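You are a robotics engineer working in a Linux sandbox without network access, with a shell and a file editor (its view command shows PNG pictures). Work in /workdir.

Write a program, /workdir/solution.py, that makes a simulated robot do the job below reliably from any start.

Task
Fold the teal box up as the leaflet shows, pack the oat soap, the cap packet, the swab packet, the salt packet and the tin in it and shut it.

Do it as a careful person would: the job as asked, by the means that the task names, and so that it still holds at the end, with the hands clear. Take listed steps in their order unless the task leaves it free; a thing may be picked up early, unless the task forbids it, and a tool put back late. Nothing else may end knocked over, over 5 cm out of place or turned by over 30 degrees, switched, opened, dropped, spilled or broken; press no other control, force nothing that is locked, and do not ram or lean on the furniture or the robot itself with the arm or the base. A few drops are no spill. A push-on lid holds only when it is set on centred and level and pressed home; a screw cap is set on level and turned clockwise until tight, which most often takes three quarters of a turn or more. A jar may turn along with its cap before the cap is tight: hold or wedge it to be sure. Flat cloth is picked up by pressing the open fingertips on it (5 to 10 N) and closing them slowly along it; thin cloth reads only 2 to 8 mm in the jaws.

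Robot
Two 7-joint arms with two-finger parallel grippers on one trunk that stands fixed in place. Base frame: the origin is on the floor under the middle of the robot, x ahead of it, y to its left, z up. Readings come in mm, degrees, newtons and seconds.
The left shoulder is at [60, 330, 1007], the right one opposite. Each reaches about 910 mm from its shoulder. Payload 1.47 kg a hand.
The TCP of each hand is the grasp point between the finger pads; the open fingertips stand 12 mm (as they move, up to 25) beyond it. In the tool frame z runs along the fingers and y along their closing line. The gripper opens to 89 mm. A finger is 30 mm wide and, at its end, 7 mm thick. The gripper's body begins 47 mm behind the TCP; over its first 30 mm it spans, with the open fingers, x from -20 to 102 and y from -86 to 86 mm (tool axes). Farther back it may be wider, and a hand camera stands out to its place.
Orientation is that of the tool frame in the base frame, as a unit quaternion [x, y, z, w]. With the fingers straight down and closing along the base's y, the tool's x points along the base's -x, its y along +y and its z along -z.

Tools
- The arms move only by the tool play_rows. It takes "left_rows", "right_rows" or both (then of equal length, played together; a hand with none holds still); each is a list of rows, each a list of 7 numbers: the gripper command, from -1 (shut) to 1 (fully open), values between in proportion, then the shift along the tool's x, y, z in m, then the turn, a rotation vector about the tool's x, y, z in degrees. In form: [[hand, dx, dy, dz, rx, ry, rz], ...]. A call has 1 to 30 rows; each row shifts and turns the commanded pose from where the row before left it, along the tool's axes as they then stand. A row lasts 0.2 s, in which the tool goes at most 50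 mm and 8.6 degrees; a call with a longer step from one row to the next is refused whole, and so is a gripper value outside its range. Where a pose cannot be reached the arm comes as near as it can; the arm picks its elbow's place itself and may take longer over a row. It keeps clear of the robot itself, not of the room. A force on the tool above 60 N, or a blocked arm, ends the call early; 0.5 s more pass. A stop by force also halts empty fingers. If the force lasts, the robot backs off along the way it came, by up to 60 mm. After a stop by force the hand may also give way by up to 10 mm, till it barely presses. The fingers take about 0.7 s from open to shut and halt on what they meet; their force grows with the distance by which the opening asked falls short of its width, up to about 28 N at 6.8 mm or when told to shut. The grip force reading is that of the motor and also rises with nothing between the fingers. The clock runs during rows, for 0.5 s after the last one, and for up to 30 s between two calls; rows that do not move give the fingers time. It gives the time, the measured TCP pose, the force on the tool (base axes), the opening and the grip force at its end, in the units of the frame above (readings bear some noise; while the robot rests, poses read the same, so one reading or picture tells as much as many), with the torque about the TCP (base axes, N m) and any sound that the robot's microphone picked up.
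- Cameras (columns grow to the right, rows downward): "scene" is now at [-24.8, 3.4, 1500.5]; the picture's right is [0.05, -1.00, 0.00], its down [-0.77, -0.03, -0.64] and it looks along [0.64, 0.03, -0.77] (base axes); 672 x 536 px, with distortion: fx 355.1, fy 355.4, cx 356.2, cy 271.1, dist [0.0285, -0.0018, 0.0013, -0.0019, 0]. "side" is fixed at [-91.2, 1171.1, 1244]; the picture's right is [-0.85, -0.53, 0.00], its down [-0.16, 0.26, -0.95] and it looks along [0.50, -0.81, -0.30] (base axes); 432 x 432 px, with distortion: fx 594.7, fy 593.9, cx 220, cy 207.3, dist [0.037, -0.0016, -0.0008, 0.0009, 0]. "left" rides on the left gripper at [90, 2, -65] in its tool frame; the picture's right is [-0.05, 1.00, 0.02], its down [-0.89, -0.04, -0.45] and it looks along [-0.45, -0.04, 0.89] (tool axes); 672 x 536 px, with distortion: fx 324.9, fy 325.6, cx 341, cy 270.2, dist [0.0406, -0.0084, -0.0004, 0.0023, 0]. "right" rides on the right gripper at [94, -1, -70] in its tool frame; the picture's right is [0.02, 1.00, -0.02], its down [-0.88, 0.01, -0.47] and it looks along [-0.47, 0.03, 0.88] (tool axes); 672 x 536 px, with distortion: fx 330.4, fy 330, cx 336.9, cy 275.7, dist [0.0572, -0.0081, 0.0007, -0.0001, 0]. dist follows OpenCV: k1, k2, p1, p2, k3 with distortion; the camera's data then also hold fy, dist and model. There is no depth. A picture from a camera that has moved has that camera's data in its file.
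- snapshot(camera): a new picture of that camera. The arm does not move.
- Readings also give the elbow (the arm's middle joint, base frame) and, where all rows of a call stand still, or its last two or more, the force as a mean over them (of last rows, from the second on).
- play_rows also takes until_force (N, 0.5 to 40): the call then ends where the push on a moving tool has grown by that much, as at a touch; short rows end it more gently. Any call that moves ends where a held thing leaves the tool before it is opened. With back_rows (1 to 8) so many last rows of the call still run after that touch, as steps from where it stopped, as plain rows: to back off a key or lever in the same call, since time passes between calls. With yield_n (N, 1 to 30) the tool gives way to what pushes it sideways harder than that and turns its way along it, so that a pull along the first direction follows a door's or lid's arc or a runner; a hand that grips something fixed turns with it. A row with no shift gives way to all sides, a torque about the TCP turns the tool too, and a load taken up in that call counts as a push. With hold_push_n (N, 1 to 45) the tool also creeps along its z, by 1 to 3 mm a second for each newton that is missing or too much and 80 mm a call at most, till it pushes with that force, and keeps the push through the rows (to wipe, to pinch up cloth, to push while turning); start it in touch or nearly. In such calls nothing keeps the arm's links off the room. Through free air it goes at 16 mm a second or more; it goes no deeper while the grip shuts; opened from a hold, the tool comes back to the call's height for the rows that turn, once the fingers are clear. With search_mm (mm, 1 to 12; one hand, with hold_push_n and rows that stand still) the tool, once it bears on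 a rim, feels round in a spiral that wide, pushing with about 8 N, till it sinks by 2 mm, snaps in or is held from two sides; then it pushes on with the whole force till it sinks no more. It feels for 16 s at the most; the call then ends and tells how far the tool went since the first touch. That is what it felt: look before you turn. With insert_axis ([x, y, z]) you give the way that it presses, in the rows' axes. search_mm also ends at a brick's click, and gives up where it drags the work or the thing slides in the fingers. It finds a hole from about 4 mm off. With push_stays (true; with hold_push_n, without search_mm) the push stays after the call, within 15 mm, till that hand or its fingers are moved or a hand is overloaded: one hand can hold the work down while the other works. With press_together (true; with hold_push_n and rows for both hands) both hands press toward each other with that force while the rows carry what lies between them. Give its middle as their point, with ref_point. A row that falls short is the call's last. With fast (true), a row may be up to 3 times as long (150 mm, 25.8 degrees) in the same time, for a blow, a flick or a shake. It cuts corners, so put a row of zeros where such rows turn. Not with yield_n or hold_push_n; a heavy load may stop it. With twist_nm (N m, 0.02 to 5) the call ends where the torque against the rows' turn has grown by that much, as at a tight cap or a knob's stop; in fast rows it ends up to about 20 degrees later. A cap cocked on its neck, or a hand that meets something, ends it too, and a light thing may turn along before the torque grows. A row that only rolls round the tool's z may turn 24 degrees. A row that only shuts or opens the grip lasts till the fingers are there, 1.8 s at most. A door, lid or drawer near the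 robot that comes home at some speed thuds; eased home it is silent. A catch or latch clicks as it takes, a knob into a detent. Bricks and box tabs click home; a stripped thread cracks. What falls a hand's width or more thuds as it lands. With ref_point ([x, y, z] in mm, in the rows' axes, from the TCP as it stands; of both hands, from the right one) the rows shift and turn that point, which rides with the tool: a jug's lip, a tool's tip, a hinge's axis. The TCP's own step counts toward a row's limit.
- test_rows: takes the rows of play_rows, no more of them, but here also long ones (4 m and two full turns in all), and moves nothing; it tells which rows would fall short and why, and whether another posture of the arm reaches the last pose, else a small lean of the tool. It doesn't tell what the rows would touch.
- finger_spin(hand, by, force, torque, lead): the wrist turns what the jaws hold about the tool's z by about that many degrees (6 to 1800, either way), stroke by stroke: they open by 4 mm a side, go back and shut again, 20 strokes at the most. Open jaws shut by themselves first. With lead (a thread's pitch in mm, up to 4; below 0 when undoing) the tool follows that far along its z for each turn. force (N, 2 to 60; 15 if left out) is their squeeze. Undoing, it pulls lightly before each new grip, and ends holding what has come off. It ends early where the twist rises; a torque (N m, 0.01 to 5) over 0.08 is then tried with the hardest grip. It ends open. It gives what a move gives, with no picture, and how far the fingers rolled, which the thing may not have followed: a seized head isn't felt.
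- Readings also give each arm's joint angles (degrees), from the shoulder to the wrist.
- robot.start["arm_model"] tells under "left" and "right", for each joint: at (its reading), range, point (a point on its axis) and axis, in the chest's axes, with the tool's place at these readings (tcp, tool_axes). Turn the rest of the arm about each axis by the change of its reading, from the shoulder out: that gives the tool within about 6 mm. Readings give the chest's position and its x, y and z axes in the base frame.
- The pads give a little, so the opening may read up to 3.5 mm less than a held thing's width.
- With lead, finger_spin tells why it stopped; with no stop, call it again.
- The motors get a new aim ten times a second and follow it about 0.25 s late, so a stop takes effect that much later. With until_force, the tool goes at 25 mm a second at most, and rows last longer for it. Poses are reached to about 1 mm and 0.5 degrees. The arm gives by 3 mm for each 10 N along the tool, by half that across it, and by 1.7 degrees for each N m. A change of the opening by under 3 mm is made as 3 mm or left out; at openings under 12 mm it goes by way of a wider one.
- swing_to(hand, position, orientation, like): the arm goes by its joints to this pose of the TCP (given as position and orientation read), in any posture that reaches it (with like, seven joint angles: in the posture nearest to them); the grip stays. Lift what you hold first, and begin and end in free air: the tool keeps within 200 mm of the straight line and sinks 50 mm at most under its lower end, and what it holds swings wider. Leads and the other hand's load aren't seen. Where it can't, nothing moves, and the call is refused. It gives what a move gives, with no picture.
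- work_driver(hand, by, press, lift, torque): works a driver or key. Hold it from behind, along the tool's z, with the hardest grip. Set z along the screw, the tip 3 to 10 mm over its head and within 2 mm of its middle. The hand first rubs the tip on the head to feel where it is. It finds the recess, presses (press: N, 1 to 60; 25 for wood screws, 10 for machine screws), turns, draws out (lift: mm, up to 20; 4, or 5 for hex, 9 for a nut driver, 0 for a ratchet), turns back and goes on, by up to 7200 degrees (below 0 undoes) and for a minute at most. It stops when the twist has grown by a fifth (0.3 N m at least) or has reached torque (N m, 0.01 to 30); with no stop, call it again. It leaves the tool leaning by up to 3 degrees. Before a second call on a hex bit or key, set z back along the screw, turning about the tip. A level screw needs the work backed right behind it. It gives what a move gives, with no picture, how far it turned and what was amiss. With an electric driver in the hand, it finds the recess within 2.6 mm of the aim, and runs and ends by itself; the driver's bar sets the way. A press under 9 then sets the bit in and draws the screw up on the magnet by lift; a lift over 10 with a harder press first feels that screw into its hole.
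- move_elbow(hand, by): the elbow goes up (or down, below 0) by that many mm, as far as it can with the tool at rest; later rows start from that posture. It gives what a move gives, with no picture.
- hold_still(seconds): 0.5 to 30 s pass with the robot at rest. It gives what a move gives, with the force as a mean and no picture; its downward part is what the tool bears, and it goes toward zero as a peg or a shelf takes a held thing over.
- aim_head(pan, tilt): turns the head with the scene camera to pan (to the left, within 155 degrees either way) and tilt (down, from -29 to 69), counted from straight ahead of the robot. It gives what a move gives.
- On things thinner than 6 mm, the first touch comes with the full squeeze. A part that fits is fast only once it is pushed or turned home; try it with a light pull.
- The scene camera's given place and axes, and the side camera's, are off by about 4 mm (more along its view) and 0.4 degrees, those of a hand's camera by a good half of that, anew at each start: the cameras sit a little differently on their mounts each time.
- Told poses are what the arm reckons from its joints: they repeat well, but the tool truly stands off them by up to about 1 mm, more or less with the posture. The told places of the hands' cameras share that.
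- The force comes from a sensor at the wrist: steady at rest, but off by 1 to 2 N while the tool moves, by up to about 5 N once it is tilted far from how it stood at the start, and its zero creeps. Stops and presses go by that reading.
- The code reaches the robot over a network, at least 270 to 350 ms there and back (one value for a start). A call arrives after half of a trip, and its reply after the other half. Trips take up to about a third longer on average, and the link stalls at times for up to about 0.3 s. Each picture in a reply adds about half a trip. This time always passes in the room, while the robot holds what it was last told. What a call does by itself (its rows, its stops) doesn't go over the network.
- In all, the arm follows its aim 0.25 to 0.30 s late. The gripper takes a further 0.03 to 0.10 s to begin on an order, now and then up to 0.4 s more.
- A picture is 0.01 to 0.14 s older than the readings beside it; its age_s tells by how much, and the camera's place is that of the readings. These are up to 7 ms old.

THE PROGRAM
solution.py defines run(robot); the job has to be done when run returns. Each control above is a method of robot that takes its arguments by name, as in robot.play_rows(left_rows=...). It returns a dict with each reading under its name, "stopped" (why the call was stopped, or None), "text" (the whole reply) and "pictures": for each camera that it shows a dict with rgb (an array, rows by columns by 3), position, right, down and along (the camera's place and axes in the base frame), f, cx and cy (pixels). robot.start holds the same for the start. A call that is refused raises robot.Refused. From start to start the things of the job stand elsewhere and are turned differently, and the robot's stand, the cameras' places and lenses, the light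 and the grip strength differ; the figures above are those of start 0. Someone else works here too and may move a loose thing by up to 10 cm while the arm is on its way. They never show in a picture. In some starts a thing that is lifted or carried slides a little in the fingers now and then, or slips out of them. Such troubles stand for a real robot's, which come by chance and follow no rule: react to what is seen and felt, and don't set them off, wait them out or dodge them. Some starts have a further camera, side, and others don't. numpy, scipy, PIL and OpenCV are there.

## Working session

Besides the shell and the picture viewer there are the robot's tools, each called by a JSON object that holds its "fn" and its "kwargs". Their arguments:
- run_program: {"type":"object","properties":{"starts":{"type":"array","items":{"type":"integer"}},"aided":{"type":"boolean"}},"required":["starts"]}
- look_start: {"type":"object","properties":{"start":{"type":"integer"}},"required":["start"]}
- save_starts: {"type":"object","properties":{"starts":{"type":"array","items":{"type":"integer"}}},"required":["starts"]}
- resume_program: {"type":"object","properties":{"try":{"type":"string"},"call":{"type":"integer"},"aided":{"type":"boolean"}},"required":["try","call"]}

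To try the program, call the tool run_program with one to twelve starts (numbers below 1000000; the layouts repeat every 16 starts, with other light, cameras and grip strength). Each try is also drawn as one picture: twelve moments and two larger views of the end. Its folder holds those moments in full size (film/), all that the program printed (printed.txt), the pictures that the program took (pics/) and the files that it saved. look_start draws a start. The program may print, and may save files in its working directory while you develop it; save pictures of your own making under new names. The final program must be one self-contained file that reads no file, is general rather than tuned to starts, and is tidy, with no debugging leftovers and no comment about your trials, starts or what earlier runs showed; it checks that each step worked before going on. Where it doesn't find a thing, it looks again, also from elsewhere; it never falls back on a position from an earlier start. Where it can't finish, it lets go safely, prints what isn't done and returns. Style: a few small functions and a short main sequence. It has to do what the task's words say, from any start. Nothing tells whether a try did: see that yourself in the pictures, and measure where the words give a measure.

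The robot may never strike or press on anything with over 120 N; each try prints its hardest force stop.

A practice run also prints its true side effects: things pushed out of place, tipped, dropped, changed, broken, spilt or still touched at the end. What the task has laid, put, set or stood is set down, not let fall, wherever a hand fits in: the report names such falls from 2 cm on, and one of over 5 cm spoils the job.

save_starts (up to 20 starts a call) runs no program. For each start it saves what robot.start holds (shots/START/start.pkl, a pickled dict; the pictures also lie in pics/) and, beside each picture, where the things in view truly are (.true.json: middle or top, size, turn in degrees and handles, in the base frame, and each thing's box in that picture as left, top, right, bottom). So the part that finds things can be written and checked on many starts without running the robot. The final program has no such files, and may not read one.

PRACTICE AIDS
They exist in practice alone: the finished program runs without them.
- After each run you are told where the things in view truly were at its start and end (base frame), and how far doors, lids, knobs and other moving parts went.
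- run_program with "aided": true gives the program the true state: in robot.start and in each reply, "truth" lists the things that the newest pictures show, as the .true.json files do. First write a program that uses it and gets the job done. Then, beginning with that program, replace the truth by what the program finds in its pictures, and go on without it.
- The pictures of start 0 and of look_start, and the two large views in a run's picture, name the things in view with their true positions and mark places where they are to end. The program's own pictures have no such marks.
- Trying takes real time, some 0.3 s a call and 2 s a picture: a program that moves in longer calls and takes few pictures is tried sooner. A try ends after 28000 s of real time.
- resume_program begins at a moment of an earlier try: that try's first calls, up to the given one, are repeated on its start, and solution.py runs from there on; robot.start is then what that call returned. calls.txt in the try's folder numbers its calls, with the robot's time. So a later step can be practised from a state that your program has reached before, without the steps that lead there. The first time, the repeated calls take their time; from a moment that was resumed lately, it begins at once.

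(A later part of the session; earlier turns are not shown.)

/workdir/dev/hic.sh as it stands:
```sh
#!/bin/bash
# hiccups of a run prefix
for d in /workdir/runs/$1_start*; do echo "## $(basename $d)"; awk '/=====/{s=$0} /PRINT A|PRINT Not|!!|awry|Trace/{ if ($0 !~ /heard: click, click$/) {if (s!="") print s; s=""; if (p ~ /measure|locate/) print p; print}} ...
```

{"fn": "run_program", "kwargs": {"starts": [208,210,211,212,213,214,216,217,219,220,222], "aided": true}}

```text
start 208: the program ran to its end; ended at 1663 s after 812 calls; force stops 0; side effects: none; picture: runs/076_start208/film.png
truly, at the start (base frame, mm): teal box middle [584.0, 24.0, 744.0], turned 27.0 degrees; oat soap middle [700.0, 462.0, 752.0], turned 68.0 degrees; teal box inside top [583.0, 25.0, 745.0], turned 27.0 degrees; cap packet middle [617.0, -381.0, 752.0], turned -132.0 degrees; swab packet middle [457.0, 432.0, 752.0], turned 65.0 degrees; salt packet middle [766.0, -243.0, 753.0], turned 56.0 degrees; tin middle [596.0, -233.0, 752.0], turned 86.0 degrees; teal box left lid wing middle [389.0, 181.0, 744.0], turned to 0.0 degrees (shut 90.0, open 0.0); teal box lid middle [481.0, 224.0, 744.0], turned to 0.0 degrees (shut 90.0, open 0.0); teal box lid flap middle [432.0, 319.0, 744.0], turned to 0.0 degrees (shut 90.0, open 0.0); teal box left back ear middle [434.0, 75.0, 744.0], turned to 0.0 degrees (shut 90.0, open 0.0); teal box back wall middle [531.0, 126.0, 744.0], turned to -0.0 degrees (shut 90.0, open 0.0); teal box right lid wing middle [569.0, 274.0, 744.0], turned to 0.0 degrees (shut 90.0, open 0.0); teal box right back ear middle [630.0, 176.0, 744.0], turned to 0.0 degrees (shut 90.0, open 0.0); teal box left side middle [485.0, -26.0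, 744.0], turned to -0.0 degrees (shut 90.0, open 0.0); teal box right side middle [682.0, 75.0, 744.0], turned to -0.0 degrees (shut 90.0, open 0.0)
truly, at the end (base frame, mm): teal box middle [451.0, -118.0, 744.0], turned -1.0 degrees; oat soap middle [403.0, -143.0, 754.0], turned 89.0 degrees; teal box inside top [451.0, -117.0, 745.0], turned -1.0 degrees; cap packet middle [417.0, -67.0, 754.0], turned 89.0 degrees; swab packet middle [451.0, -147.0, 754.0], turned -91.0 degrees; salt packet middle [496.0, -147.0, 755.0], turned 89.0 degrees; tin middle [488.0, -69.0, 754.0], turned 58.0 degrees
truly, parts that move: teal box left lid wing turns from 90 (shut) to 0 (open) degrees: 0 at the start, 0 to 160.1 on the way, 93.4 at the end; teal box lid turns from 90 (shut) to 0 (open) degrees: 0 at the start, -1.4 to 93.9 on the way, 93.9 at the end; teal box lid flap turns from 90 (shut) to 0 (open) degrees: 0 at the start, 0 to 96.8 on the way, 86 at the end; teal box left back ear turns from 90 (shut) to 0 (open) degrees: 0 at the start, -31.9 to 155.5 on the way, 89.6 at the end; teal box back wall turns from 90 (shut) to 0 (open) degrees: -0 at the start, -0.1 to 88.2 on the way, 87.9 at the end; teal box right lid wing turns from 90 (shut) to 0 (open) degrees: 0 at the start, 0 to 161.3 on the way, 94 at the end; teal box right back ear turns from 90 (shut) to 0 (open) degrees: 0 at the start, -40.7 to 155.1 on the way, 89.6 at the end; teal box left side turns from 90 (shut) to 0 (open) degrees: -0 at the start, -0 to 151.1 on the way, 89.5 at the end
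A step went wrong: the jaws missed the cap packet.
A step went wrong: the near side sprang back too far.
A step went wrong: stopped in row 9 (right hand): the held thing left the tool; the commanded pose is now the measured one.
The box is folded, packed and shut.

start 210: the program ran to its end; ended at 1618 s after 765 calls; force stops 0; side effects: none; picture: runs/076_start210/film.png
truly, at the start (base frame, mm): teal box middle [537.0, -25.0, 740.0], turned 31.0 degrees; oat soap middle [438.0, 391.0, 748.0], turned 14.0 degrees; teal box inside top [536.0, -24.0, 741.0], turned 31.0 degrees; cap packet middle [702.0, -275.0, 748.0], turned 3.0 degrees; swab packet middle [844.0, -213.0, 748.0], turned 38.0 degrees; salt packet middle [504.0, -289.0, 748.0], turned 47.0 degrees; tin middle [569.0, 358.0, 748.0], turned -33.0 degrees; teal box left front ear middle [500.0, -179.0, 740.0], turned to -0.0 degrees (shut 90.0, open 0.0); teal box left side middle [441.0, -81.0, 740.0], turned to 0.0 degrees (shut 90.0, open 0.0); teal box wall top middle [610.0, -149.0, 740.0], turned to -0.0 degrees (shut 90.0, open 0.0); teal box front wall middle [595.0, -123.0, 740.0], turned to -0.0 degrees (shut 90.0, open 0.0); teal box inner wall middle [624.0, -173.0, 740.0], turned to -0.0 degrees (shut 90.0, open 0.0); teal box lid middle [422.0, 169.0, 740.0], turned to -0.0 degrees (shut 90.0, open 0.0); teal box right lid wing middle [508.0, 223.0, 740.0], turned to 0.0 degrees (shut 90.0, open 0.0); teal box lid flap middle [368.0, 260.0, 740.0], turned to 0.0 degrees (shut 90.0, open 0.0); teal box left back ear middle [384.0, 17.0, 740.0], turned to 0.0 degrees (shut 90.0, open 0.0)
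truly, at the end (base frame, mm): teal box middle [498.0, -119.0, 740.0], turned 2.0 degrees; oat soap middle [453.0, -147.0, 750.0], turned -88.0 degrees; teal box inside top [498.0, -118.0, 741.0], turned 2.0 degrees; cap packet middle [462.0, -69.0, 750.0], turned -89.0 degrees; swab packet middle [496.0, -148.0, 750.0], turned -89.0 degrees; salt packet middle [540.0, -148.0, 750.0], turned 91.0 degrees; tin middle [531.0, -69.0, 750.0], turned -139.0 degrees
truly, parts that move: teal box left front ear turns from 90 (shut) to 0 (open) degrees: -0 at the start, -46.5 to 157.9 on the way, 89.6 at the end; teal box left side turns from 90 (shut) to 0 (open) degrees: 0 at the start, 0 to 154.3 on the way, 90.6 at the end; teal box wall top turns from 90 (shut) to 0 (open) degrees: -0 at the start, -0.2 to 99.3 on the way, 88.2 at the end; teal box front wall turns from 90 (shut) to 0 (open) degrees: -0 at the start, -0 to 90.7 on the way, 89.5 at the end; teal box inner wall turns from 90 (shut) to 0 (open) degrees: -0 at the start, -0 to 103.2 on the way, 91 at the end; teal box lid turns from 90 (shut) to 0 (open) degrees: -0 at the start, -1.4 to 92.2 on the way, 92.2 at the end; teal box right lid wing turns from 90 (shut) to 0 (open) degrees: 0 at the start, 0 to 163.3 on the way, 95.5 at the end; teal box lid flap turns from 90 (shut) to 0 (open) degrees: 0 at the start, 0 to 101.1 on the way, 87.6 at the end
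A step went wrong: stopped in row 9 (right hand): the held thing left the tool; the commanded pose is now the measured one.
The box is folded, packed and shut.

start 211: the program ran to its end; ended at 1422 s after 689 calls; force stops 0; side effects: none; picture: runs/076_start211/film.png
truly, at the start (base frame, mm): teal box middle [446.0, -73.0, 750.0], turned -21.0 degrees; oat soap middle [381.0, -348.0, 759.0], turned 174.0 degrees; teal box inside top [447.0, -72.0, 751.0], turned -21.0 degrees; cap packet middle [494.0, 341.0, 758.0], turned -98.0 degrees; swab packet middle [567.0, -319.0, 759.0], turned 68.0 degrees; salt packet middle [652.0, 328.0, 759.0], turned -27.0 degrees; tin middle [627.0, -388.0, 758.0], turned -40.0 degrees; teal box lid flap middle [565.0, 236.0, 750.0], turned to 0.0 degrees (shut 90.0, open 0.0); teal box lid middle [527.0, 137.0, 750.0], turned to 0.0 degrees (shut 90.0, open 0.0); teal box right lid wing middle [623.0, 104.0, 750.0], turned to 0.0 degrees (shut 90.0, open 0.0); teal box inner wall middle [385.0, -234.0, 750.0], turned to -0.0 degrees (shut 90.0, open 0.0); teal box right front ear middle [509.0, -219.0, 750.0], turned to -0.0 degrees (shut 90.0, open 0.0); teal box wall top middle [395.0, -207.0, 750.0], turned to -0.0 degrees (shut 90.0, open 0.0); teal box front wall middle [406.0, -180.0, 750.0], turned to -0.0 degrees (shut 90.0, open 0.0); teal box left lid wing middle [433.0, 176.0, 750.0], turned to 0.0 degrees (shut 90.0, open 0.0); teal box back wall middle [487.0, 33.0, 750.0], turned to -0.0 degrees (shut 90.0, open 0.0)
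truly, at the end (base frame, mm): teal box middle [385.0, -121.0, 750.0], turned 4.0 degrees; oat soap middle [339.0, -151.0, 761.0], turned -86.0 degrees; teal box inside top [385.0, -120.0, 751.0], turned 4.0 degrees; cap packet middle [347.0, -73.0, 760.0], turned 93.0 degrees; swab packet middle [386.0, -147.0, 761.0], turned 93.0 degrees; salt packet middle [430.0, -143.0, 761.0], turned -86.0 degrees; tin middle [417.0, -68.0, 760.0], turned -93.0 degrees; teal box wall top middle [390.0, -206.0, 804.0], turned to 89.1 degrees (shut 90.0, open 0.0)
truly, parts that move: teal box lid flap turns from 90 (shut) to 0 (open) degrees: 0 at the start, 0 to 97.6 on the way, 86.4 at the end; teal box lid turns from 90 (shut) to 0 (open) degrees: 0 at the start, -2.2 to 93.5 on the way, 93.5 at the end; teal box right lid wing turns from 90 (shut) to 0 (open) degrees: 0 at the start, 0 to 161.3 on the way, 94.1 at the end; teal box inner wall turns from 90 (shut) to 0 (open) degrees: -0 at the start, -0 to 104.1 on the way, 90.2 at the end; teal box right front ear turns from 90 (shut) to 0 (open) degrees: -0 at the start, -27.7 to 158.3 on the way, 89.6 at the end; teal box wall top turns from 90 (shut) to 0 (open) degrees: -0 at the start, -0 to 91 on the way, 89.1 at the end; teal box front wall turns from 90 (shut) to 0 (open) degrees: -0 at the start, -0 to 90.9 on the way, 89.5 at the end; teal box left lid wing turns from 90 (shut) to 0 (open) degrees: 0 at the start, 0 to 161.2 on the way, 94.2 at the end
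The box is folded, packed and shut.

start 212: the program ran to its end; ended at 1623 s after 808 calls; force stops 0; side effects: none; picture: runs/076_start212/film.png
truly, at the start (base frame, mm): teal box middle [592.0, -180.0, 738.0], turned 9.0 degrees; oat soap middle [724.0, 234.0, 747.0], turned -143.0 degrees; teal box inside top [591.0, -179.0, 739.0], turned 9.0 degrees; cap packet middle [424.0, -362.0, 746.0], turned 85.0 degrees; swab packet middle [567.0, 217.0, 746.0], turned 88.0 degrees; salt packet middle [560.0, -439.0, 747.0], turned 28.0 degrees; tin middle [611.0, -552.0, 747.0], turned -173.0 degrees; teal box left lid wing middle [456.0, 30.0, 738.0], turned to 0.0 degrees (shut 90.0, open 0.0); teal box left front ear middle [500.0, -310.0, 738.0], turned to -0.0 degrees (shut 90.0, open 0.0); teal box lid middle [557.0, 42.0, 738.0], turned to 0.0 degrees (shut 90.0, open 0.0); teal box left back ear middle [465.0, -85.0, 738.0], turned to 0.0 degrees (shut 90.0, open 0.0); teal box left side middle [482.0, -197.0, 738.0], turned to -0.0 degrees (shut 90.0, open 0.0); teal box front wall middle [609.0, -293.0, 738.0], turned to -0.0 degrees (shut 90.0, open 0.0); teal box back wall middle [574.0, -67.0, 738.0], turned to -0.0 degrees (shut 90.0, open 0.0); teal box wall top middle [613.0, -322.0, 738.0], turned to -0.0 degrees (shut 90.0, open 0.0); teal box lid flap middle [541.0, 147.0, 738.0], turned to 0.0 degrees (shut 90.0, open 0.0)
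truly, at the end (base frame, mm): teal box middle [506.0, -139.0, 738.0], turned -6.0 degrees; oat soap middle [457.0, -157.0, 749.0], turned -96.0 degrees; teal box inside top [506.0, -138.0, 739.0], turned -6.0 degrees; cap packet middle [478.0, -82.0, 748.0], turned 83.0 degrees; swab packet middle [504.0, -167.0, 748.0], turned -96.0 degrees; salt packet middle [550.0, -169.0, 749.0], turned 83.0 degrees; tin middle [545.0, -94.0, 749.0], turned 115.0 degrees; teal box lid flap middle [500.0, -196.0, 907.0], turned to -13.3 degrees (shut 90.0, open 0.0)
truly, parts that move: teal box left lid wing turns from 90 (shut) to 0 (open) degrees: 0 at the start, 0 to 163.3 on the way, 95.6 at the end; teal box left front ear turns from 90 (shut) to 0 (open) degrees: -0 at the start, -42.4 to 161 on the way, 89.6 at the end; teal box lid turns from 90 (shut) to 0 (open) degrees: 0 at the start, -1.4 to 91.7 on the way, 59.9 at the end; teal box left back ear turns from 90 (shut) to 0 (open) degrees: 0 at the start, -42.4 to 168.8 on the way, 89.5 at the end; teal box left side turns from 90 (shut) to 0 (open) degrees: -0 at the start, -0 to 153.4 on the way, 90.1 at the end; teal box front wall turns from 90 (shut) to 0 (open) degrees: -0 at the start, -0 to 90.9 on the way, 89.5 at the end; teal box back wall turns from 90 (shut) to 0 (open) degrees: -0 at the start, -0.2 to 90.5 on the way, 84.1 at the end; teal box wall top turns from 90 (shut) to 0 (open) degrees: -0 at the start, -0.2 to 97.5 on the way, 87.7 at the end
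A step went wrong: the near front ear sprang back too far.
A step went wrong: the far side sprang back too far.
A step went wrong: stopped in row 21 (left hand): the held thing left the tool; the commanded pose is now the measured one.
The box is folded, packed and shut.

start 213: the program ran to its end; ended at 1478 s after 712 calls; force stops 0; side effects: none; picture: runs/076_start213/film.png
truly, at the start (base frame, mm): teal box middle [491.0, 7.0, 750.0], turned -21.0 degrees; oat soap middle [637.0, -168.0, 759.0], turned 4.0 degrees; teal box inside top [491.0, 8.0, 751.0], turned -21.0 degrees; cap packet middle [588.0, -345.0, 758.0], turned 9.0 degrees; swab packet middle [476.0, -343.0, 759.0], turned 18.0 degrees; salt packet middle [478.0, 422.0, 759.0], turned 35.0 degrees; tin middle [700.0, 376.0, 758.0], turned 157.0 degrees; teal box left back ear middle [429.0, 153.0, 750.0], turned to 0.0 degrees (shut 90.0, open 0.0); teal box left lid wing middle [479.0, 257.0, 750.0], turned to 0.0 degrees (shut 90.0, open 0.0); teal box back wall middle [532.0, 113.0, 750.0], turned to -0.0 degrees (shut 90.0, open 0.0); teal box left side middle [388.0, 47.0, 750.0], turned to -0.0 degrees (shut 90.0, open 0.0); teal box lid middle [572.0, 216.0, 750.0], turned to 0.0 degrees (shut 90.0, open 0.0); teal box inner wall middle [428.0, -154.0, 750.0], turned to -0.0 degrees (shut 90.0, open 0.0); teal box wall top middle [439.0, -127.0, 750.0], turned to -0.0 degrees (shut 90.0, open 0.0); teal box left front ear middle [347.0, -59.0, 750.0], turned to -0.0 degrees (shut 90.0, open 0.0); teal box right back ear middle [635.0, 73.0, 750.0], turned to 0.0 degrees (shut 90.0, open 0.0)
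truly, at the end (base frame, mm): teal box middle [406.0, -117.0, 750.0], turned -6.0 degrees; oat soap middle [359.0, -138.0, 761.0], turned 84.0 degrees; teal box inside top [406.0, -116.0, 751.0], turned -6.0 degrees; cap packet middle [379.0, -62.0, 760.0], turned -98.0 degrees; swab packet middle [402.0, -145.0, 761.0], turned 84.0 degrees; salt packet middle [448.0, -147.0, 761.0], turned 84.0 degrees; tin middle [446.0, -68.0, 760.0], turned 103.0 degrees
truly, parts that move: teal box left back ear turns from 90 (shut) to 0 (open) degrees: 0 at the start, -29.1 to 161.3 on the way, 90.8 at the end; teal box left lid wing turns from 90 (shut) to 0 (open) degrees: 0 at the start, 0 to 158.8 on the way, 92.8 at the end; teal box back wall turns from 90 (shut) to 0 (open) degrees: -0 at the start, -0.1 to 87.3 on the way, 87 at the end; teal box left side turns from 90 (shut) to 0 (open) degrees: -0 at the start, -0 to 150.6 on the way, 89.7 at the end; teal box lid turns from 90 (shut) to 0 (open) degrees: 0 at the start, -1.5 to 94.1 on the way, 94.1 at the end; teal box inner wall turns from 90 (shut) to 0 (open) degrees: -0 at the start, -0 to 104.2 on the way, 91.4 at the end; teal box wall top turns from 90 (shut) to 0 (open) degrees: -0 at the start, -0 to 99.1 on the way, 87.8 at the end; teal box left front ear turns from 90 (shut) to 0 (open) degrees: -0 at the start, -29.1 to 158.9 on the way, 89.6 at the end
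A step went wrong: the salt packet has moved.
The box is folded, packed and shut.

start 214: the program ran to its end; ended at 1509 s after 734 calls; force stops 0; side effects: none; picture: runs/076_start214/film.png
truly, at the start (base frame, mm): teal box middle [436.0, 95.0, 739.0], turned 148.0 degrees; oat soap middle [443.0, 344.0, 748.0], turned 109.0 degrees; teal box inside top [435.0, 94.0, 740.0], turned 148.0 degrees; cap packet middle [556.0, 359.0, 747.0], turned -136.0 degrees; swab packet middle [576.0, -490.0, 747.0], turned 170.0 degrees; salt packet middle [702.0, -255.0, 748.0], turned 19.0 degrees; tin middle [408.0, -312.0, 748.0], turned 176.0 degrees; teal box wall top middle [511.0, 217.0, 739.0], turned to -0.0 degrees (shut 90.0, open 0.0); teal box inner wall middle [527.0, 242.0, 739.0], turned to -0.0 degrees (shut 90.0, open 0.0); teal box front wall middle [496.0, 192.0, 739.0], turned to -0.0 degrees (shut 90.0, open 0.0); teal box left front ear middle [590.0, 134.0, 739.0], turned to -0.0 degrees (shut 90.0, open 0.0); teal box right front ear middle [402.0, 250.0, 739.0], turned to -0.0 degrees (shut 90.0, open 0.0); teal box left side middle [530.0, 37.0, 739.0], turned to -0.0 degrees (shut 90.0, open 0.0); leaflet middle [760.0, 83.0, 870.0], turned -106.0 degrees; teal box right side middle [342.0, 153.0, 739.0], turned to -0.0 degrees (shut 90.0, open 0.0); teal box left lid wing middle [402.0, -153.0, 739.0], turned to 0.0 degrees (shut 90.0, open 0.0)
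truly, at the end (base frame, mm): teal box middle [395.0, 124.0, 739.0], turned 178.0 degrees; oat soap middle [351.0, 151.0, 750.0], turned 88.0 degrees; teal box inside top [395.0, 123.0, 740.0], turned 178.0 degrees; cap packet middle [359.0, 72.0, 749.0], turned -92.0 degrees; swab packet middle [396.0, 148.0, 749.0], turned -92.0 degrees; salt packet middle [441.0, 147.0, 750.0], turned 88.0 degrees; tin middle [429.0, 71.0, 750.0], turned 38.0 degrees
truly, parts that move: teal box wall top turns from 90 (shut) to 0 (open) degrees: -0 at the start, -0.2 to 99.1 on the way, 87.8 at the end; teal box inner wall turns from 90 (shut) to 0 (open) degrees: -0 at the start, -0 to 105.4 on the way, 91.4 at the end; teal box front wall turns from 90 (shut) to 0 (open) degrees: -0 at the start, -0 to 90.9 on the way, 89.5 at the end; teal box left front ear turns from 90 (shut) to 0 (open) degrees: -0 at the start, -28.9 to 148.1 on the way, 89.6 at the end; teal box right front ear turns from 90 (shut) to 0 (open) degrees: -0 at the start, -53.5 to 155.2 on the way, 89.6 at the end; teal box left side turns from 90 (shut) to 0 (open) degrees: -0 at the start, -0 to 150.6 on the way, 89.7 at the end; teal box right side turns from 90 (shut) to 0 (open) degrees: -0 at the start, -0 to 156.1 on the way, 91.3 at the end; teal box left lid wing turns from 90 (shut) to 0 (open) degrees: 0 at the start, 0 to 163.4 on the way, 95.6 at the end
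A step went wrong: stopped in row 30 (right hand): the held thing left the tool; the commanded pose is now the measured one.
The box is folded, packed and shut.

start 216: the program ran to its end; ended at 1781 s after 870 calls; force stops 0; side effects: none; picture: runs/076_start216/film.png
truly, at the start (base frame, mm): teal box middle [576.0, -74.0, 738.0], turned 16.0 degrees; oat soap middle [600.0, -467.0, 747.0], turned -50.0 degrees; teal box inside top [576.0, -73.0, 739.0], turned 16.0 degrees; cap packet middle [456.0, -390.0, 746.0], turned -156.0 degrees; swab packet middle [830.0, 393.0, 746.0], turned 108.0 degrees; salt packet middle [698.0, -293.0, 747.0], turned 106.0 degrees; tin middle [624.0, 461.0, 747.0], turned -101.0 degrees; teal box left lid wing middle [416.0, 118.0, 738.0], turned to 0.0 degrees (shut 90.0, open 0.0); teal box lid middle [514.0, 142.0, 738.0], turned to 0.0 degrees (shut 90.0, open 0.0); teal box lid flap middle [485.0, 244.0, 738.0], turned to 0.0 degrees (shut 90.0, open 0.0); teal box left front ear middle [501.0, -214.0, 738.0], turned to -0.0 degrees (shut 90.0, open 0.0); teal box inner wall middle [623.0, -240.0, 738.0], turned to -0.0 degrees (shut 90.0, open 0.0); teal box left back ear middle [439.0, 5.0, 738.0], turned to 0.0 degrees (shut 90.0, open 0.0); teal box back wall middle [545.0, 36.0, 738.0], turned to -0.0 degrees (shut 90.0, open 0.0); teal box wall top middle [615.0, -212.0, 738.0], turned to -0.0 degrees (shut 90.0, open 0.0); teal box right lid wing middle [611.0, 173.0, 738.0], turned to 0.0 degrees (shut 90.0, open 0.0)
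truly, at the end (base frame, mm): teal box middle [477.0, -121.0, 738.0], turned -2.0 degrees; oat soap middle [426.0, -148.0, 749.0], turned -91.0 degrees; teal box inside top [477.0, -120.0, 739.0], turned -2.0 degrees; cap packet middle [442.0, -70.0, 748.0], turned 178.0 degrees; swab packet middle [474.0, -151.0, 748.0], turned 88.0 degrees; salt packet middle [516.0, -151.0, 749.0], turned 88.0 degrees; tin middle [516.0, -78.0, 749.0], turned 159.0 degrees
truly, parts that move: teal box left lid wing turns from 90 (shut) to 0 (open) degrees: 0 at the start, 0 to 161.1 on the way, 94 at the end; teal box lid turns from 90 (shut) to 0 (open) degrees: 0 at the start, -1.4 to 92.8 on the way, 92.8 at the end; teal box lid flap turns from 90 (shut) to 0 (open) degrees: 0 at the start, 0 to 97.6 on the way, 87.1 at the end; teal box left front ear turns from 90 (shut) to 0 (open) degrees: -0 at the start, -39.9 to 159.9 on the way, 89.6 at the end; teal box inner wall turns from 90 (shut) to 0 (open) degrees: -0 at the start, -0 to 106.5 on the way, 91 at the end; teal box left back ear turns from 90 (shut) to 0 (open) degrees: 0 at the start, -39.8 to 165.3 on the way, 93.8 at the end; teal box back wall turns from 90 (shut) to 0 (open) degrees: -0 at the start, -0.2 to 89.6 on the way, 87 at the end; teal box wall top turns from 90 (shut) to 0 (open) degrees: -0 at the start, -0 to 91.2 on the way, 88.2 at the end
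A step went wrong: stopped in row 29 (right hand): the held thing left the tool; the commanded pose is now the measured one.
The box is folded, packed and shut.

start 217: the program ran to its end; ended at 335 s after 165 calls; force stops 0; side effects: guest box is still touched; picture: runs/076_start217/film.png
truly, at the start (base frame, mm): teal box middle [449.0, -39.0, 751.0], turned -33.0 degrees; oat soap middle [455.0, 338.0, 760.0], turned -133.0 degrees; teal box inside top [450.0, -38.0, 752.0], turned -33.0 degrees; cap packet middle [406.0, -273.0, 759.0], turned 86.0 degrees; swab packet middle [621.0, -317.0, 759.0], turned -74.0 degrees; salt packet middle [375.0, 253.0, 760.0], turned 125.0 degrees; tin middle [541.0, -389.0, 759.0], turned 123.0 degrees; teal box left back ear middle [419.0, 116.0, 751.0], turned to 0.0 degrees (shut 90.0, open 0.0); teal box back wall middle [512.0, 56.0, 751.0], turned to -0.0 degrees (shut 90.0, open 0.0); teal box left lid wing middle [490.0, 208.0, 751.0], turned to 0.0 degrees (shut 90.0, open 0.0); teal box lid middle [573.0, 149.0, 751.0], turned to 0.0 degrees (shut 90.0, open 0.0); teal box left side middle [357.0, 22.0, 751.0], turned to -0.0 degrees (shut 90.0, open 0.0); teal box right back ear middle [604.0, -5.0, 751.0], turned to 0.0 degrees (shut 90.0, open 0.0); teal box right lid wing middle [660.0, 96.0, 751.0], turned to 0.0 degrees (shut 90.0, open 0.0); teal box lid flap middle [631.0, 238.0, 751.0], turned to 0.0 degrees (shut 90.0, open 0.0); teal box right front ear middle [479.0, -195.0, 751.0], turned to -0.0 degrees (shut 90.0, open 0.0)
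truly, at the end (base frame, mm): teal box middle [450.0, -38.0, 751.0], turned -33.0 degrees; oat soap middle [443.0, 409.0, 760.0], turned -133.0 degrees; teal box inside top [451.0, -37.0, 752.0], turned -33.0 degrees; cap packet middle [401.0, -442.0, 759.0], turned 85.0 degrees; swab packet middle [563.0, -572.0, 759.0], turned -75.0 degrees; salt packet middle [572.0, 416.0, 760.0], turned 124.0 degrees; tin middle [543.0, -442.0, 759.0], turned 123.0 degrees; teal box back wall middle [513.0, 57.0, 751.0], turned to 0.0 degrees (shut 90.0, open 0.0); teal box right side middle [542.0, -99.0, 751.0], turned to 0.0 degrees (shut 90.0, open 0.0); teal box right back ear middle [604.0, -4.0, 751.0], turned to 0.0 degrees (shut 90.0, open 0.0); teal box left side middle [357.0, 22.0, 751.0], turned to 0.0 degrees (shut 90.0, open 0.0); teal box left back ear middle [420.0, 117.0, 751.0], turned to 0.0 degrees (shut 90.0, open 0.0); teal box front wall middle [387.0, -134.0, 751.0], turned to -0.0 degrees (shut 90.0, open 0.0); teal box lid middle [573.0, 150.0, 751.0], turned to -0.0 degrees (shut 90.0, open 0.0); teal box right front ear middle [480.0, -194.0, 751.0], turned to -0.0 degrees (shut 90.0, open 0.0); teal box right lid wing middle [660.0, 97.0, 751.0], turned to 0.0 degrees (shut 90.0, open 0.0)
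truly, parts that move: teal box left back ear turns from 90 (shut) to 0 (open) degrees: 0 at the start, 0 to 0 on the way, 0 at the end; teal box back wall turns from 90 (shut) to 0 (open) degrees: -0 at the start, -0 to -0 on the way, 0 at the end; teal box left lid wing turns from 90 (shut) to 0 (open) degrees: 0 at the start, 0 to 0 on the way, 0 at the end; teal box lid turns from 90 (shut) to 0 (open) degrees: 0 at the start, 0 to 0 on the way, -0 at the end; teal box left side turns from 90 (shut) to 0 (open) degrees: -0 at the start, -0 to -0 on the way, 0 at the end; teal box right back ear turns from 90 (shut) to 0 (open) degrees: 0 at the start, 0 to 0 on the way, 0 at the end; teal box right lid wing turns from 90 (shut) to 0 (open) degrees: 0 at the start, 0 to 0 on the way, 0 at the end; teal box lid flap turns from 90 (shut) to 0 (open) degrees: 0 at the start, 0 to 0 on the way, 0 at the end
A step went wrong: a pose is out of reach.
A step went wrong: a pose is out of reach.
A step went wrong: a pose is out of reach.
A step went wrong: a pose is out of reach.
A step went wrong: a pose is out of reach.
Not done: fold up the near side, draw near the near side, fold up the far side, fold in the near front ear, fold in the far front ear, fold in the near back ear, fold in the far back ear, square up the far side, square up the near side, wedge up the inner wall, crease the wall top, roll over the inner wall, fold up the far wing, fold up the near wing, fold up the flap, touch up the far wing, touch up the near wing, swing up the back wall, pack the cap packet, pack the tin, pack the swab packet, pack the oat soap, pack the salt packet, check on the cap packet, check on the tin, check on the swab packet, check on the oat soap, check on the salt packet, look over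 the box, shut the lid
A step went wrong: a pose is out of reach.
A step went wrong: a pose is out of reach.
A step went wrong: a pose is out of reach.
A step went wrong: a pose is out of reach.
A step went wrong: a pose is out of reach.

start 219: the program ran to its end; ended at 1522 s after 698 calls; force stops 0; side effects: none; picture: runs/076_start219/film.png
truly, at the start (base frame, mm): teal box middle [623.0, -165.0, 747.0], turned -11.0 degrees; oat soap middle [715.0, -483.0, 757.0], turned 41.0 degrees; teal box inside top [623.0, -164.0, 748.0], turned -11.0 degrees; cap packet middle [649.0, 335.0, 755.0], turned 110.0 degrees; swab packet middle [434.0, -415.0, 755.0], turned 84.0 degrees; salt packet middle [518.0, 259.0, 756.0], turned -10.0 degrees; tin middle [492.0, -392.0, 755.0], turned 41.0 degrees; teal box left front ear middle [493.0, -255.0, 747.0], turned to -0.0 degrees (shut 90.0, open 0.0); teal box inner wall middle [589.0, -334.0, 747.0], turned to -0.0 degrees (shut 90.0, open 0.0); teal box wall top middle [595.0, -306.0, 747.0], turned to -0.0 degrees (shut 90.0, open 0.0); teal box front wall middle [601.0, -277.0, 747.0], turned to -0.0 degrees (shut 90.0, open 0.0); teal box left side middle [515.0, -143.0, 747.0], turned to -0.0 degrees (shut 90.0, open 0.0); teal box left back ear middle [537.0, -32.0, 747.0], turned to 0.0 degrees (shut 90.0, open 0.0); teal box left lid wing middle [569.0, 79.0, 747.0], turned to 0.0 degrees (shut 90.0, open 0.0); teal box right front ear middle [709.0, -298.0, 747.0], turned to -0.0 degrees (shut 90.0, open 0.0); teal box right side middle [732.0, -187.0, 747.0], turned to -0.0 degrees (shut 90.0, open 0.0)
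truly, at the end (base frame, mm): teal box middle [539.0, -121.0, 747.0], turned -6.0 degrees; oat soap middle [488.0, -141.0, 759.0], turned 84.0 degrees; teal box inside top [539.0, -120.0, 748.0], turned -6.0 degrees; cap packet middle [512.0, -66.0, 757.0], turned -6.0 degrees; swab packet middle [535.0, -150.0, 757.0], turned 83.0 degrees; salt packet middle [583.0, -151.0, 758.0], turned -96.0 degrees; tin middle [580.0, -75.0, 757.0], turned -34.0 degrees
truly, parts that move: teal box left front ear turns from 90 (shut) to 0 (open) degrees: -0 at the start, -44.6 to 160.6 on the way, 89.6 at the end; teal box inner wall turns from 90 (shut) to 0 (open) degrees: -0 at the start, -0 to 106 on the way, 91.5 at the end; teal box wall top turns from 90 (shut) to 0 (open) degrees: -0 at the start, -0 to 99.2 on the way, 87.8 at the end; teal box front wall turns from 90 (shut) to 0 (open) degrees: -0 at the start, -0 to 91 on the way, 89.5 at the end; teal box left side turns from 90 (shut) to 0 (open) degrees: -0 at the start, -0 to 153.9 on the way, 90.5 at the end; teal box left back ear turns from 90 (shut) to 0 (open) degrees: 0 at the start, -44.5 to 166 on the way, 95.2 at the end; teal box left lid wing turns from 90 (shut) to 0 (open) degrees: 0 at the start, 0 to 163.4 on the way, 95.5 at the end; teal box right front ear turns from 90 (shut) to 0 (open) degrees: -0 at the start, -33.4 to 146.7 on the way, 89.6 at the end
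A step went wrong: the jaws missed the salt packet.
The box is folded, packed and shut.

start 220: the program ran to its end; ended at 2459 s after 1320 calls; force stops 0; side effects: none; picture: runs/076_start220/film.png
truly, at the start (base frame, mm): teal box middle [436.0, -2.0, 747.0], turned 2.0 degrees; oat soap middle [665.0, -271.0, 756.0], turned 60.0 degrees; teal box inside top [436.0, -1.0, 748.0], turned 2.0 degrees; cap packet middle [547.0, 392.0, 755.0], turned 48.0 degrees; swab packet middle [532.0, -316.0, 755.0], turned 29.0 degrees; salt packet middle [751.0, -38.0, 755.0], turned 144.0 degrees; tin middle [474.0, 375.0, 755.0], turned 161.0 degrees; teal box right lid wing middle [531.0, 229.0, 747.0], turned to 0.0 degrees (shut 90.0, open 0.0); teal box right back ear middle [543.0, 114.0, 747.0], turned to 0.0 degrees (shut 90.0, open 0.0); teal box front wall middle [439.0, -116.0, 747.0], turned to -0.0 degrees (shut 90.0, open 0.0); teal box wall top middle [440.0, -146.0, 747.0], turned to -0.0 degrees (shut 90.0, open 0.0); teal box inner wall middle [440.0, -175.0, 747.0], turned to -0.0 degrees (shut 90.0, open 0.0); teal box lid middle [430.0, 222.0, 747.0], turned to 0.0 degrees (shut 90.0, open 0.0); leaflet middle [843.0, 263.0, 878.0], turned -92.0 degrees; teal box right front ear middle [549.0, -113.0, 747.0], turned to -0.0 degrees (shut 90.0, open 0.0); teal box left front ear middle [329.0, -119.0, 747.0], turned to -0.0 degrees (shut 90.0, open 0.0)
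truly, at the end (base frame, mm): teal box middle [442.0, -112.0, 747.0], turned 3.0 degrees; oat soap middle [399.0, -138.0, 758.0], turned 93.0 degrees; teal box inside top [442.0, -111.0, 748.0], turned 3.0 degrees; cap packet middle [404.0, -57.0, 757.0], turned -87.0 degrees; swab packet middle [444.0, -142.0, 757.0], turned -86.0 degrees; salt packet middle [490.0, -137.0, 757.0], turned 94.0 degrees; tin middle [475.0, -60.0, 757.0], turned -13.0 degrees; teal box lid flap middle [426.0, 167.0, 885.0], turned to 48.0 degrees (shut 90.0, open 0.0)
truly, parts that move: teal box right lid wing turns from 90 (shut) to 0 (open) degrees: 0 at the start, 0 to 161 on the way, 94.2 at the end; teal box right back ear turns from 90 (shut) to 0 (open) degrees: 0 at the start, -27.7 to 158.7 on the way, 90.3 at the end; teal box front wall turns from 90 (shut) to 0 (open) degrees: -0 at the start, -0 to 90.7 on the way, 89.5 at the end; teal box wall top turns from 90 (shut) to 0 (open) degrees: -0 at the start, -0.3 to 98.9 on the way, 87.8 at the end; teal box inner wall turns from 90 (shut) to 0 (open) degrees: -0 at the start, -0 to 102.2 on the way, 91.4 at the end; teal box lid turns from 90 (shut) to 0 (open) degrees: 0 at the start, -1.8 to 14 on the way, -1 at the end; teal box right front ear turns from 90 (shut) to 0 (open) degrees: -0 at the start, -27.7 to 162.4 on the way, 89.6 at the end; teal box left front ear turns from 90 (shut) to 0 (open) degrees: -0 at the start, -41.1 to 160.9 on the way, 89.6 at the end
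A step went wrong: the flap sprang back too far.
A step went wrong: the jaws missed the oat soap.
A step went wrong: the salt packet is nowhere to be seen.
A step went wrong: the salt packet is nowhere to be seen.
A step went wrong: the salt packet is nowhere to be seen.
A step went wrong: the salt packet is nowhere to be seen.
A step went wrong: the salt packet is nowhere to be seen.
Not done: pack the salt packet, check on the cap packet, check on the tin, check on the swab packet, check on the oat soap, check on the salt packet, look over the box, shut the lid

start 222: the program ran to its end; ended at 1521 s after 702 calls; force stops 0; side effects: none; picture: runs/076_start222/film.png
truly, at the start (base frame, mm): teal box middle [544.0, -126.0, 739.0], turned 3.0 degrees; oat soap middle [416.0, -421.0, 748.0], turned 135.0 degrees; teal box inside top [544.0, -125.0, 740.0], turned 3.0 degrees; cap packet middle [542.0, -418.0, 747.0], turned 0.0 degrees; swab packet middle [804.0, 201.0, 748.0], turned -177.0 degrees; salt packet middle [411.0, 268.0, 748.0], turned 91.0 degrees; tin middle [646.0, -289.0, 749.0], turned -101.0 degrees; teal box inner wall middle [552.0, -299.0, 739.0], turned to 0.0 degrees (shut 90.0, open 0.0); teal box wall top middle [551.0, -270.0, 739.0], turned to -0.0 degrees (shut 90.0, open 0.0); teal box left front ear middle [439.0, -245.0, 739.0], turned to -0.0 degrees (shut 90.0, open 0.0); teal box front wall middle [549.0, -240.0, 739.0], turned to -0.0 degrees (shut 90.0, open 0.0); teal box right front ear middle [659.0, -235.0, 739.0], turned to 0.0 degrees (shut 90.0, open 0.0); teal box left lid wing middle [432.0, 97.0, 739.0], turned to 0.0 degrees (shut 90.0, open 0.0); teal box left side middle [434.0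, -131.0, 739.0], turned to -0.0 degrees (shut 90.0, open 0.0); teal box left back ear middle [429.0, -18.0, 739.0], turned to 0.0 degrees (shut 90.0, open 0.0); teal box lid middle [534.0, 98.0, 739.0], turned to -0.0 degrees (shut 90.0, open 0.0)
truly, at the end (base frame, mm): teal box middle [397.0, -117.0, 739.0], turned -5.0 degrees; oat soap middle [347.0, -140.0, 750.0], turned -95.0 degrees; teal box inside top [397.0, -116.0, 740.0], turned -5.0 degrees; cap packet middle [367.0, -63.0, 749.0], turned -6.0 degrees; swab packet middle [398.0, -144.0, 750.0], turned 85.0 degrees; salt packet middle [439.0, -147.0, 750.0], turned 85.0 degrees; tin middle [436.0, -69.0, 750.0], turned -102.0 degrees
truly, parts that move: teal box inner wall turns from 90 (shut) to 0 (open) degrees: 0 at the start, 0 to 104.5 on the way, 90.7 at the end; teal box wall top turns from 90 (shut) to 0 (open) degrees: -0 at the start, -0 to 98.8 on the way, 88.5 at the end; teal box left front ear turns from 90 (shut) to 0 (open) degrees: -0 at the start, -32.9 to 160.8 on the way, 89.6 at the end; teal box front wall turns from 90 (shut) to 0 (open) degrees: -0 at the start, -0 to 90.8 on the way, 89.5 at the end; teal box right front ear turns from 90 (shut) to 0 (open) degrees: 0 at the start, -37.6 to 161.8 on the way, 89.6 at the end; teal box left lid wing turns from 90 (shut) to 0 (open) degrees: 0 at the start, 0 to 161.9 on the way, 94.7 at the end; teal box left side turns from 90 (shut) to 0 (open) degrees: -0 at the start, -0 to 151.3 on the way, 89.7 at the end; teal box left back ear turns from 90 (shut) to 0 (open) degrees: 0 at the start, -32.8 to 161.7 on the way, 89.5 at the end
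The box is folded, packed and shut.
```

```bash
cd /workdir && dev/hic.sh 076
```

```text
## 076_start208
[24] ===== clear_away cap packet
[38] PRINT the jaws missed the cap packet. |  ['clear_away', 'move_thing', 'move_thing', 'pick_up']
[123] ===== fold_up near side
[157] measure near side 1.5 | nS=8
[157] PRINT the near side sprang back too far. | nS=8 ['fold_up', 'check']
[562] ===== pack cap packet
[574]   !! ['move_thing', 'carry'] stopped in row 9 (right hand): the held thing left the tool
[574]   !! ['move_thing', 'carry'] stopped in row 9 (right hand): the held thing left the tool
[577] PRINT stopped in row 9 (right hand): the held thing left the tool. | fS=89 fFE=90 fBE=89 FW=90 WT=87 IW=92 BW=32 nS=89 nFE=90 ['pack', 'move_thing', 'move_thing', 'carry', 'follow', 'follow']
[699] ===== pack salt packet
[703] grasp awry 54 5 room 30 [ 0.   0.  15.5] 76
## 076_start210
[89] ===== clear_away salt packet
[101]   !! ['move_thing', 'carry'] stopped in row 9 (right hand): the held thing left the tool
[101]   !! ['move_thing', 'carry'] stopped in row 9 (right hand): the held thing left the tool
[104] PRINT stopped in row 9 (right hand): the held thing left the tool. |  ['clear_away', 'move_thing', 'move_thing', 'carry', 'follow', 'follow']
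[586] ===== pack swab packet
[590] grasp awry 35 25 room 30 [ 0.   0.  17.9] 57
## 076_start211
## 076_start212
[204] ===== fold_in near front ear
[214] measure near front ear 30.0 | fS=88 fFE=-14 fBE=-14 nS=86 nFE=92 nBE=-20
[214] PRINT the near front ear sprang back too far. | fS=88 fFE=-14 fBE=-14 nS=86 nFE=92 nBE=-20 ['fold_in', 'check']
[294] ===== square_up far side
[302] measure far side 75.0 | fS=89 fFE=82 fBE=88 nS=82 nFE=92 nBE=97
[302] PRINT the far side sprang back too far. | fS=89 fFE=82 fBE=88 nS=82 nFE=92 nBE=97 ['square_up', 'check']
[642] ===== pack oat soap
[654]   !! ['move_thing', 'carry'] stopped in row 21 (left hand): the held thing left the tool
[654]   !! ['move_thing', 'carry'] stopped in row 21 (left hand): the held thing left the tool
[657] PRINT stopped in row 21 (left hand): the held thing left the tool. | fS=89 fBE=88 BW=31 fW=96 FL=50 nBE=96 nW=96 ['pack', 'move_thing', 'move_thing', 'carry', 'follow', 'follow']
## 076_start213
[100] ===== clear_away salt packet
[111] PRINT the salt packet has moved. |  ['clear_away', 'move_thing', 'move_thing', 'pick_up']
## 076_start214
[512] ===== pack tin
[524]   !! ['move_thing', 'carry'] stopped in row 30 (right hand): the held thing left the tool
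[524]   !! ['move_thing', 'carry'] stopped in row 30 (right hand): the held thing left the tool
[527] PRINT stopped in row 30 (right hand): the held thing left the tool. | fS=90 fFE=90 fBE=96 WT=88 IW=91 BW=31 fW=96 FL=49 nBE=94 nW=95 ['pack', 'move_thing', 'move_thing', 'carry', 'follow', 'follow']
## 076_start216
[285] ===== roll_over inner wall
[288]   !! ['persist', 'roll_over'] stopped in row 29 (right hand): the held thing left the tool
[288]   !! ['persist', 'roll_over'] stopped in row 29 (right hand): the held thing left the tool
[288] PRINT stopped in row 29 (right hand): the held thing left the tool. | fS=89 fFE=90 fBE=90 FW=88 WT=73 IW=72 nS=90 nFE=90 nBE=95 ['roll_over', 'follow', 'follow']
[547] ===== pack swab packet
[553] grasp awry 74 40 room 30 [ 0.   0.  11.1] 89
## 076_start217
[124] ===== fold_up near side
[132] locate 0.0 472 [0.1 0.5] 0.1 err [-1.7 -0.3 -0.6] 0.4 0
[133]   !! ['prise', 'visit'] right hand out of reach, approached as far as the arm can: row 9 (row 9: the arm would meet the other arm; short by 15.0 mm and 0.0 degrees)
[133] PRINT a pose is out of reach. |  ['fold_up', 'prise', 'visit', 'follow', 'follow']
[136]   !! ['withdraw', 'rise'] right hand out of reach, approached as far as the arm can: row 3 (row 3: the arm would meet the other arm; short by 22.0 mm and 0.0 degrees)
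[136] PRINT a pose is out of reach. |  ['resume', 'search', 'withdraw', 'rise', 'follow', 'follow']
[139]   !! ['withdraw', 'rise'] right hand out of reach, approached as far as the arm can: row 2 (row 2: the arm would meet the other arm; short by 10.0 mm and 0.0 degrees)
[139] PRINT a pose is out of reach. |  ['resume', 'search', 'withdraw', 'rise', 'follow', 'follow']
[142]   !! ['withdraw', 'rise'] right hand out of reach, approached as far as the arm can: row 2 (row 2: the arm would meet the other arm; short by 10.0 mm and 0.0 degrees)
[142] PRINT a pose is out of reach. |  ['resume', 'search', 'withdraw', 'rise', 'follow', 'follow']
[145]   !! ['withdraw', 'rise'] right hand out of reach, approached as far as the arm can: row 2 (row 2: the arm would meet the other arm; short by 10.0 mm and 0.0 degrees)
[145] PRINT a pose is out of reach. |  ['resume', 'search', 'withdraw', 'rise', 'follow', 'follow']
[145] PRINT Not done: fold up the near side, draw near the near side, fold up the far side, fold in the near front ear, fold in the far front ear, fold in the near back ear, fold in the far back ear, square up the far si
[148]   !! ['withdraw', 'rise'] right hand out of reach, approached as far as the arm can: row 2 (row 2: the arm would meet the other arm; short by 10.0 mm and 0.0 degrees)
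[148] PRINT a pose is out of reach. |  ['withdraw', 'rise', 'follow', 'follow']
[152]   !! ['withdraw', 'rise'] right hand out of reach, approached as far as the arm can: row 2 (row 2: the arm would meet the other arm; short by 10.0 mm and 0.0 degrees)
[152] PRINT a pose is out of reach. |  ['withdraw', 'rise', 'follow', 'follow']
[156]   !! ['withdraw', 'rise'] right hand out of reach, approached as far as the arm can: row 2 (row 2: the arm would meet the other arm; short by 10.0 mm and 0.0 degrees)
[156] PRINT a pose is out of reach. |  ['withdraw', 'rise', 'follow', 'follow']
[160]   !! ['withdraw', 'rise'] right hand out of reach, approached as far as the arm can: row 2 (row 2: the arm would meet the other arm; short by 10.0 mm and 0.0 degrees)
[160] PRINT a pose is out of reach. |  ['withdraw', 'rise', 'follow', 'follow']
[164]   !! ['withdraw', 'rise'] right hand out of reach, approached as far as the arm can: row 2 (row 2: the arm would meet the other arm; short by 10.0 mm and 0.0 degrees)
[164] PRINT a pose is out of reach. |  ['withdraw', 'rise', 'follow', 'follow']
## 076_start219
[56] ===== clear_away salt packet
[72] PRINT the jaws missed the salt packet. |  ['clear_away', 'move_thing', 'move_thing', 'pick_up']
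## 076_start220
[402] ===== fold_up flap
[434] measure flap -15.0 | fS=90 fBE=90 fW=94 nS=90 nBE=92 nW=95
[434] PRINT the flap sprang back too far. | fS=90 fBE=90 fW=94 nS=90 nBE=92 nW=95 ['fold_up', 'check']
[614] ===== pack oat soap
[628] PRINT the jaws missed the oat soap. | fS=90 fFE=90 fBE=90 FW=90 WT=88 IW=91 FL=48 nS=90 nFE=90 nBE=91 ['pack', 'move_thing', 'move_thing', 'pick_up']
[676] ===== pack salt packet
[680] grasp awry 54 15 room 30 [ 0.   0.  15.5] 76
[809] PRINT the salt packet is nowhere to be seen. | FL=48 ['pack', 'find_thing']
[829] locate 0.0 835 [-0.4  0.1] -0.1 err [ 0.7  0.2 -0. ] -0.0 0
[936] PRINT the salt packet is nowhere to be seen. | FL=48 ['pack', 'find_thing']
[956] locate 0.0 835 [-0.2  0.1] -0.0 err [ 0.7  0.1 -0. ] 0.0 0
[1063] PRINT the salt packet is nowhere to be seen. | FL=48 ['pack', 'find_thing']
[1083] locate 0.0 829 [-0.1 -0.2] -0.0 err [ 0.6  0.2 -0. ] -0.0 0
[1190] PRINT the salt packet is nowhere to be seen. | FL=48 ['pack', 'find_thing']
[1210] locate 0.0 820 [-0.2  0. ] -0.1 err [ 0.9  0.1 -0. ] 0.1 0
[1317] PRINT the salt packet is nowhere to be seen. | FL=48 ['pack', 'find_thing']
[1317] PRINT Not done: pack the salt packet, check on the cap packet, check on the tin, check on the swab packet, check on the oat soap, check on the salt packet, look over the box, shut the lid | FL=48 ['persist', 'pers
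## 076_start222
[535] ===== pack swab packet
[541] grasp awry 33 15 room 30 [ 0.   0.  18.1] 55
```

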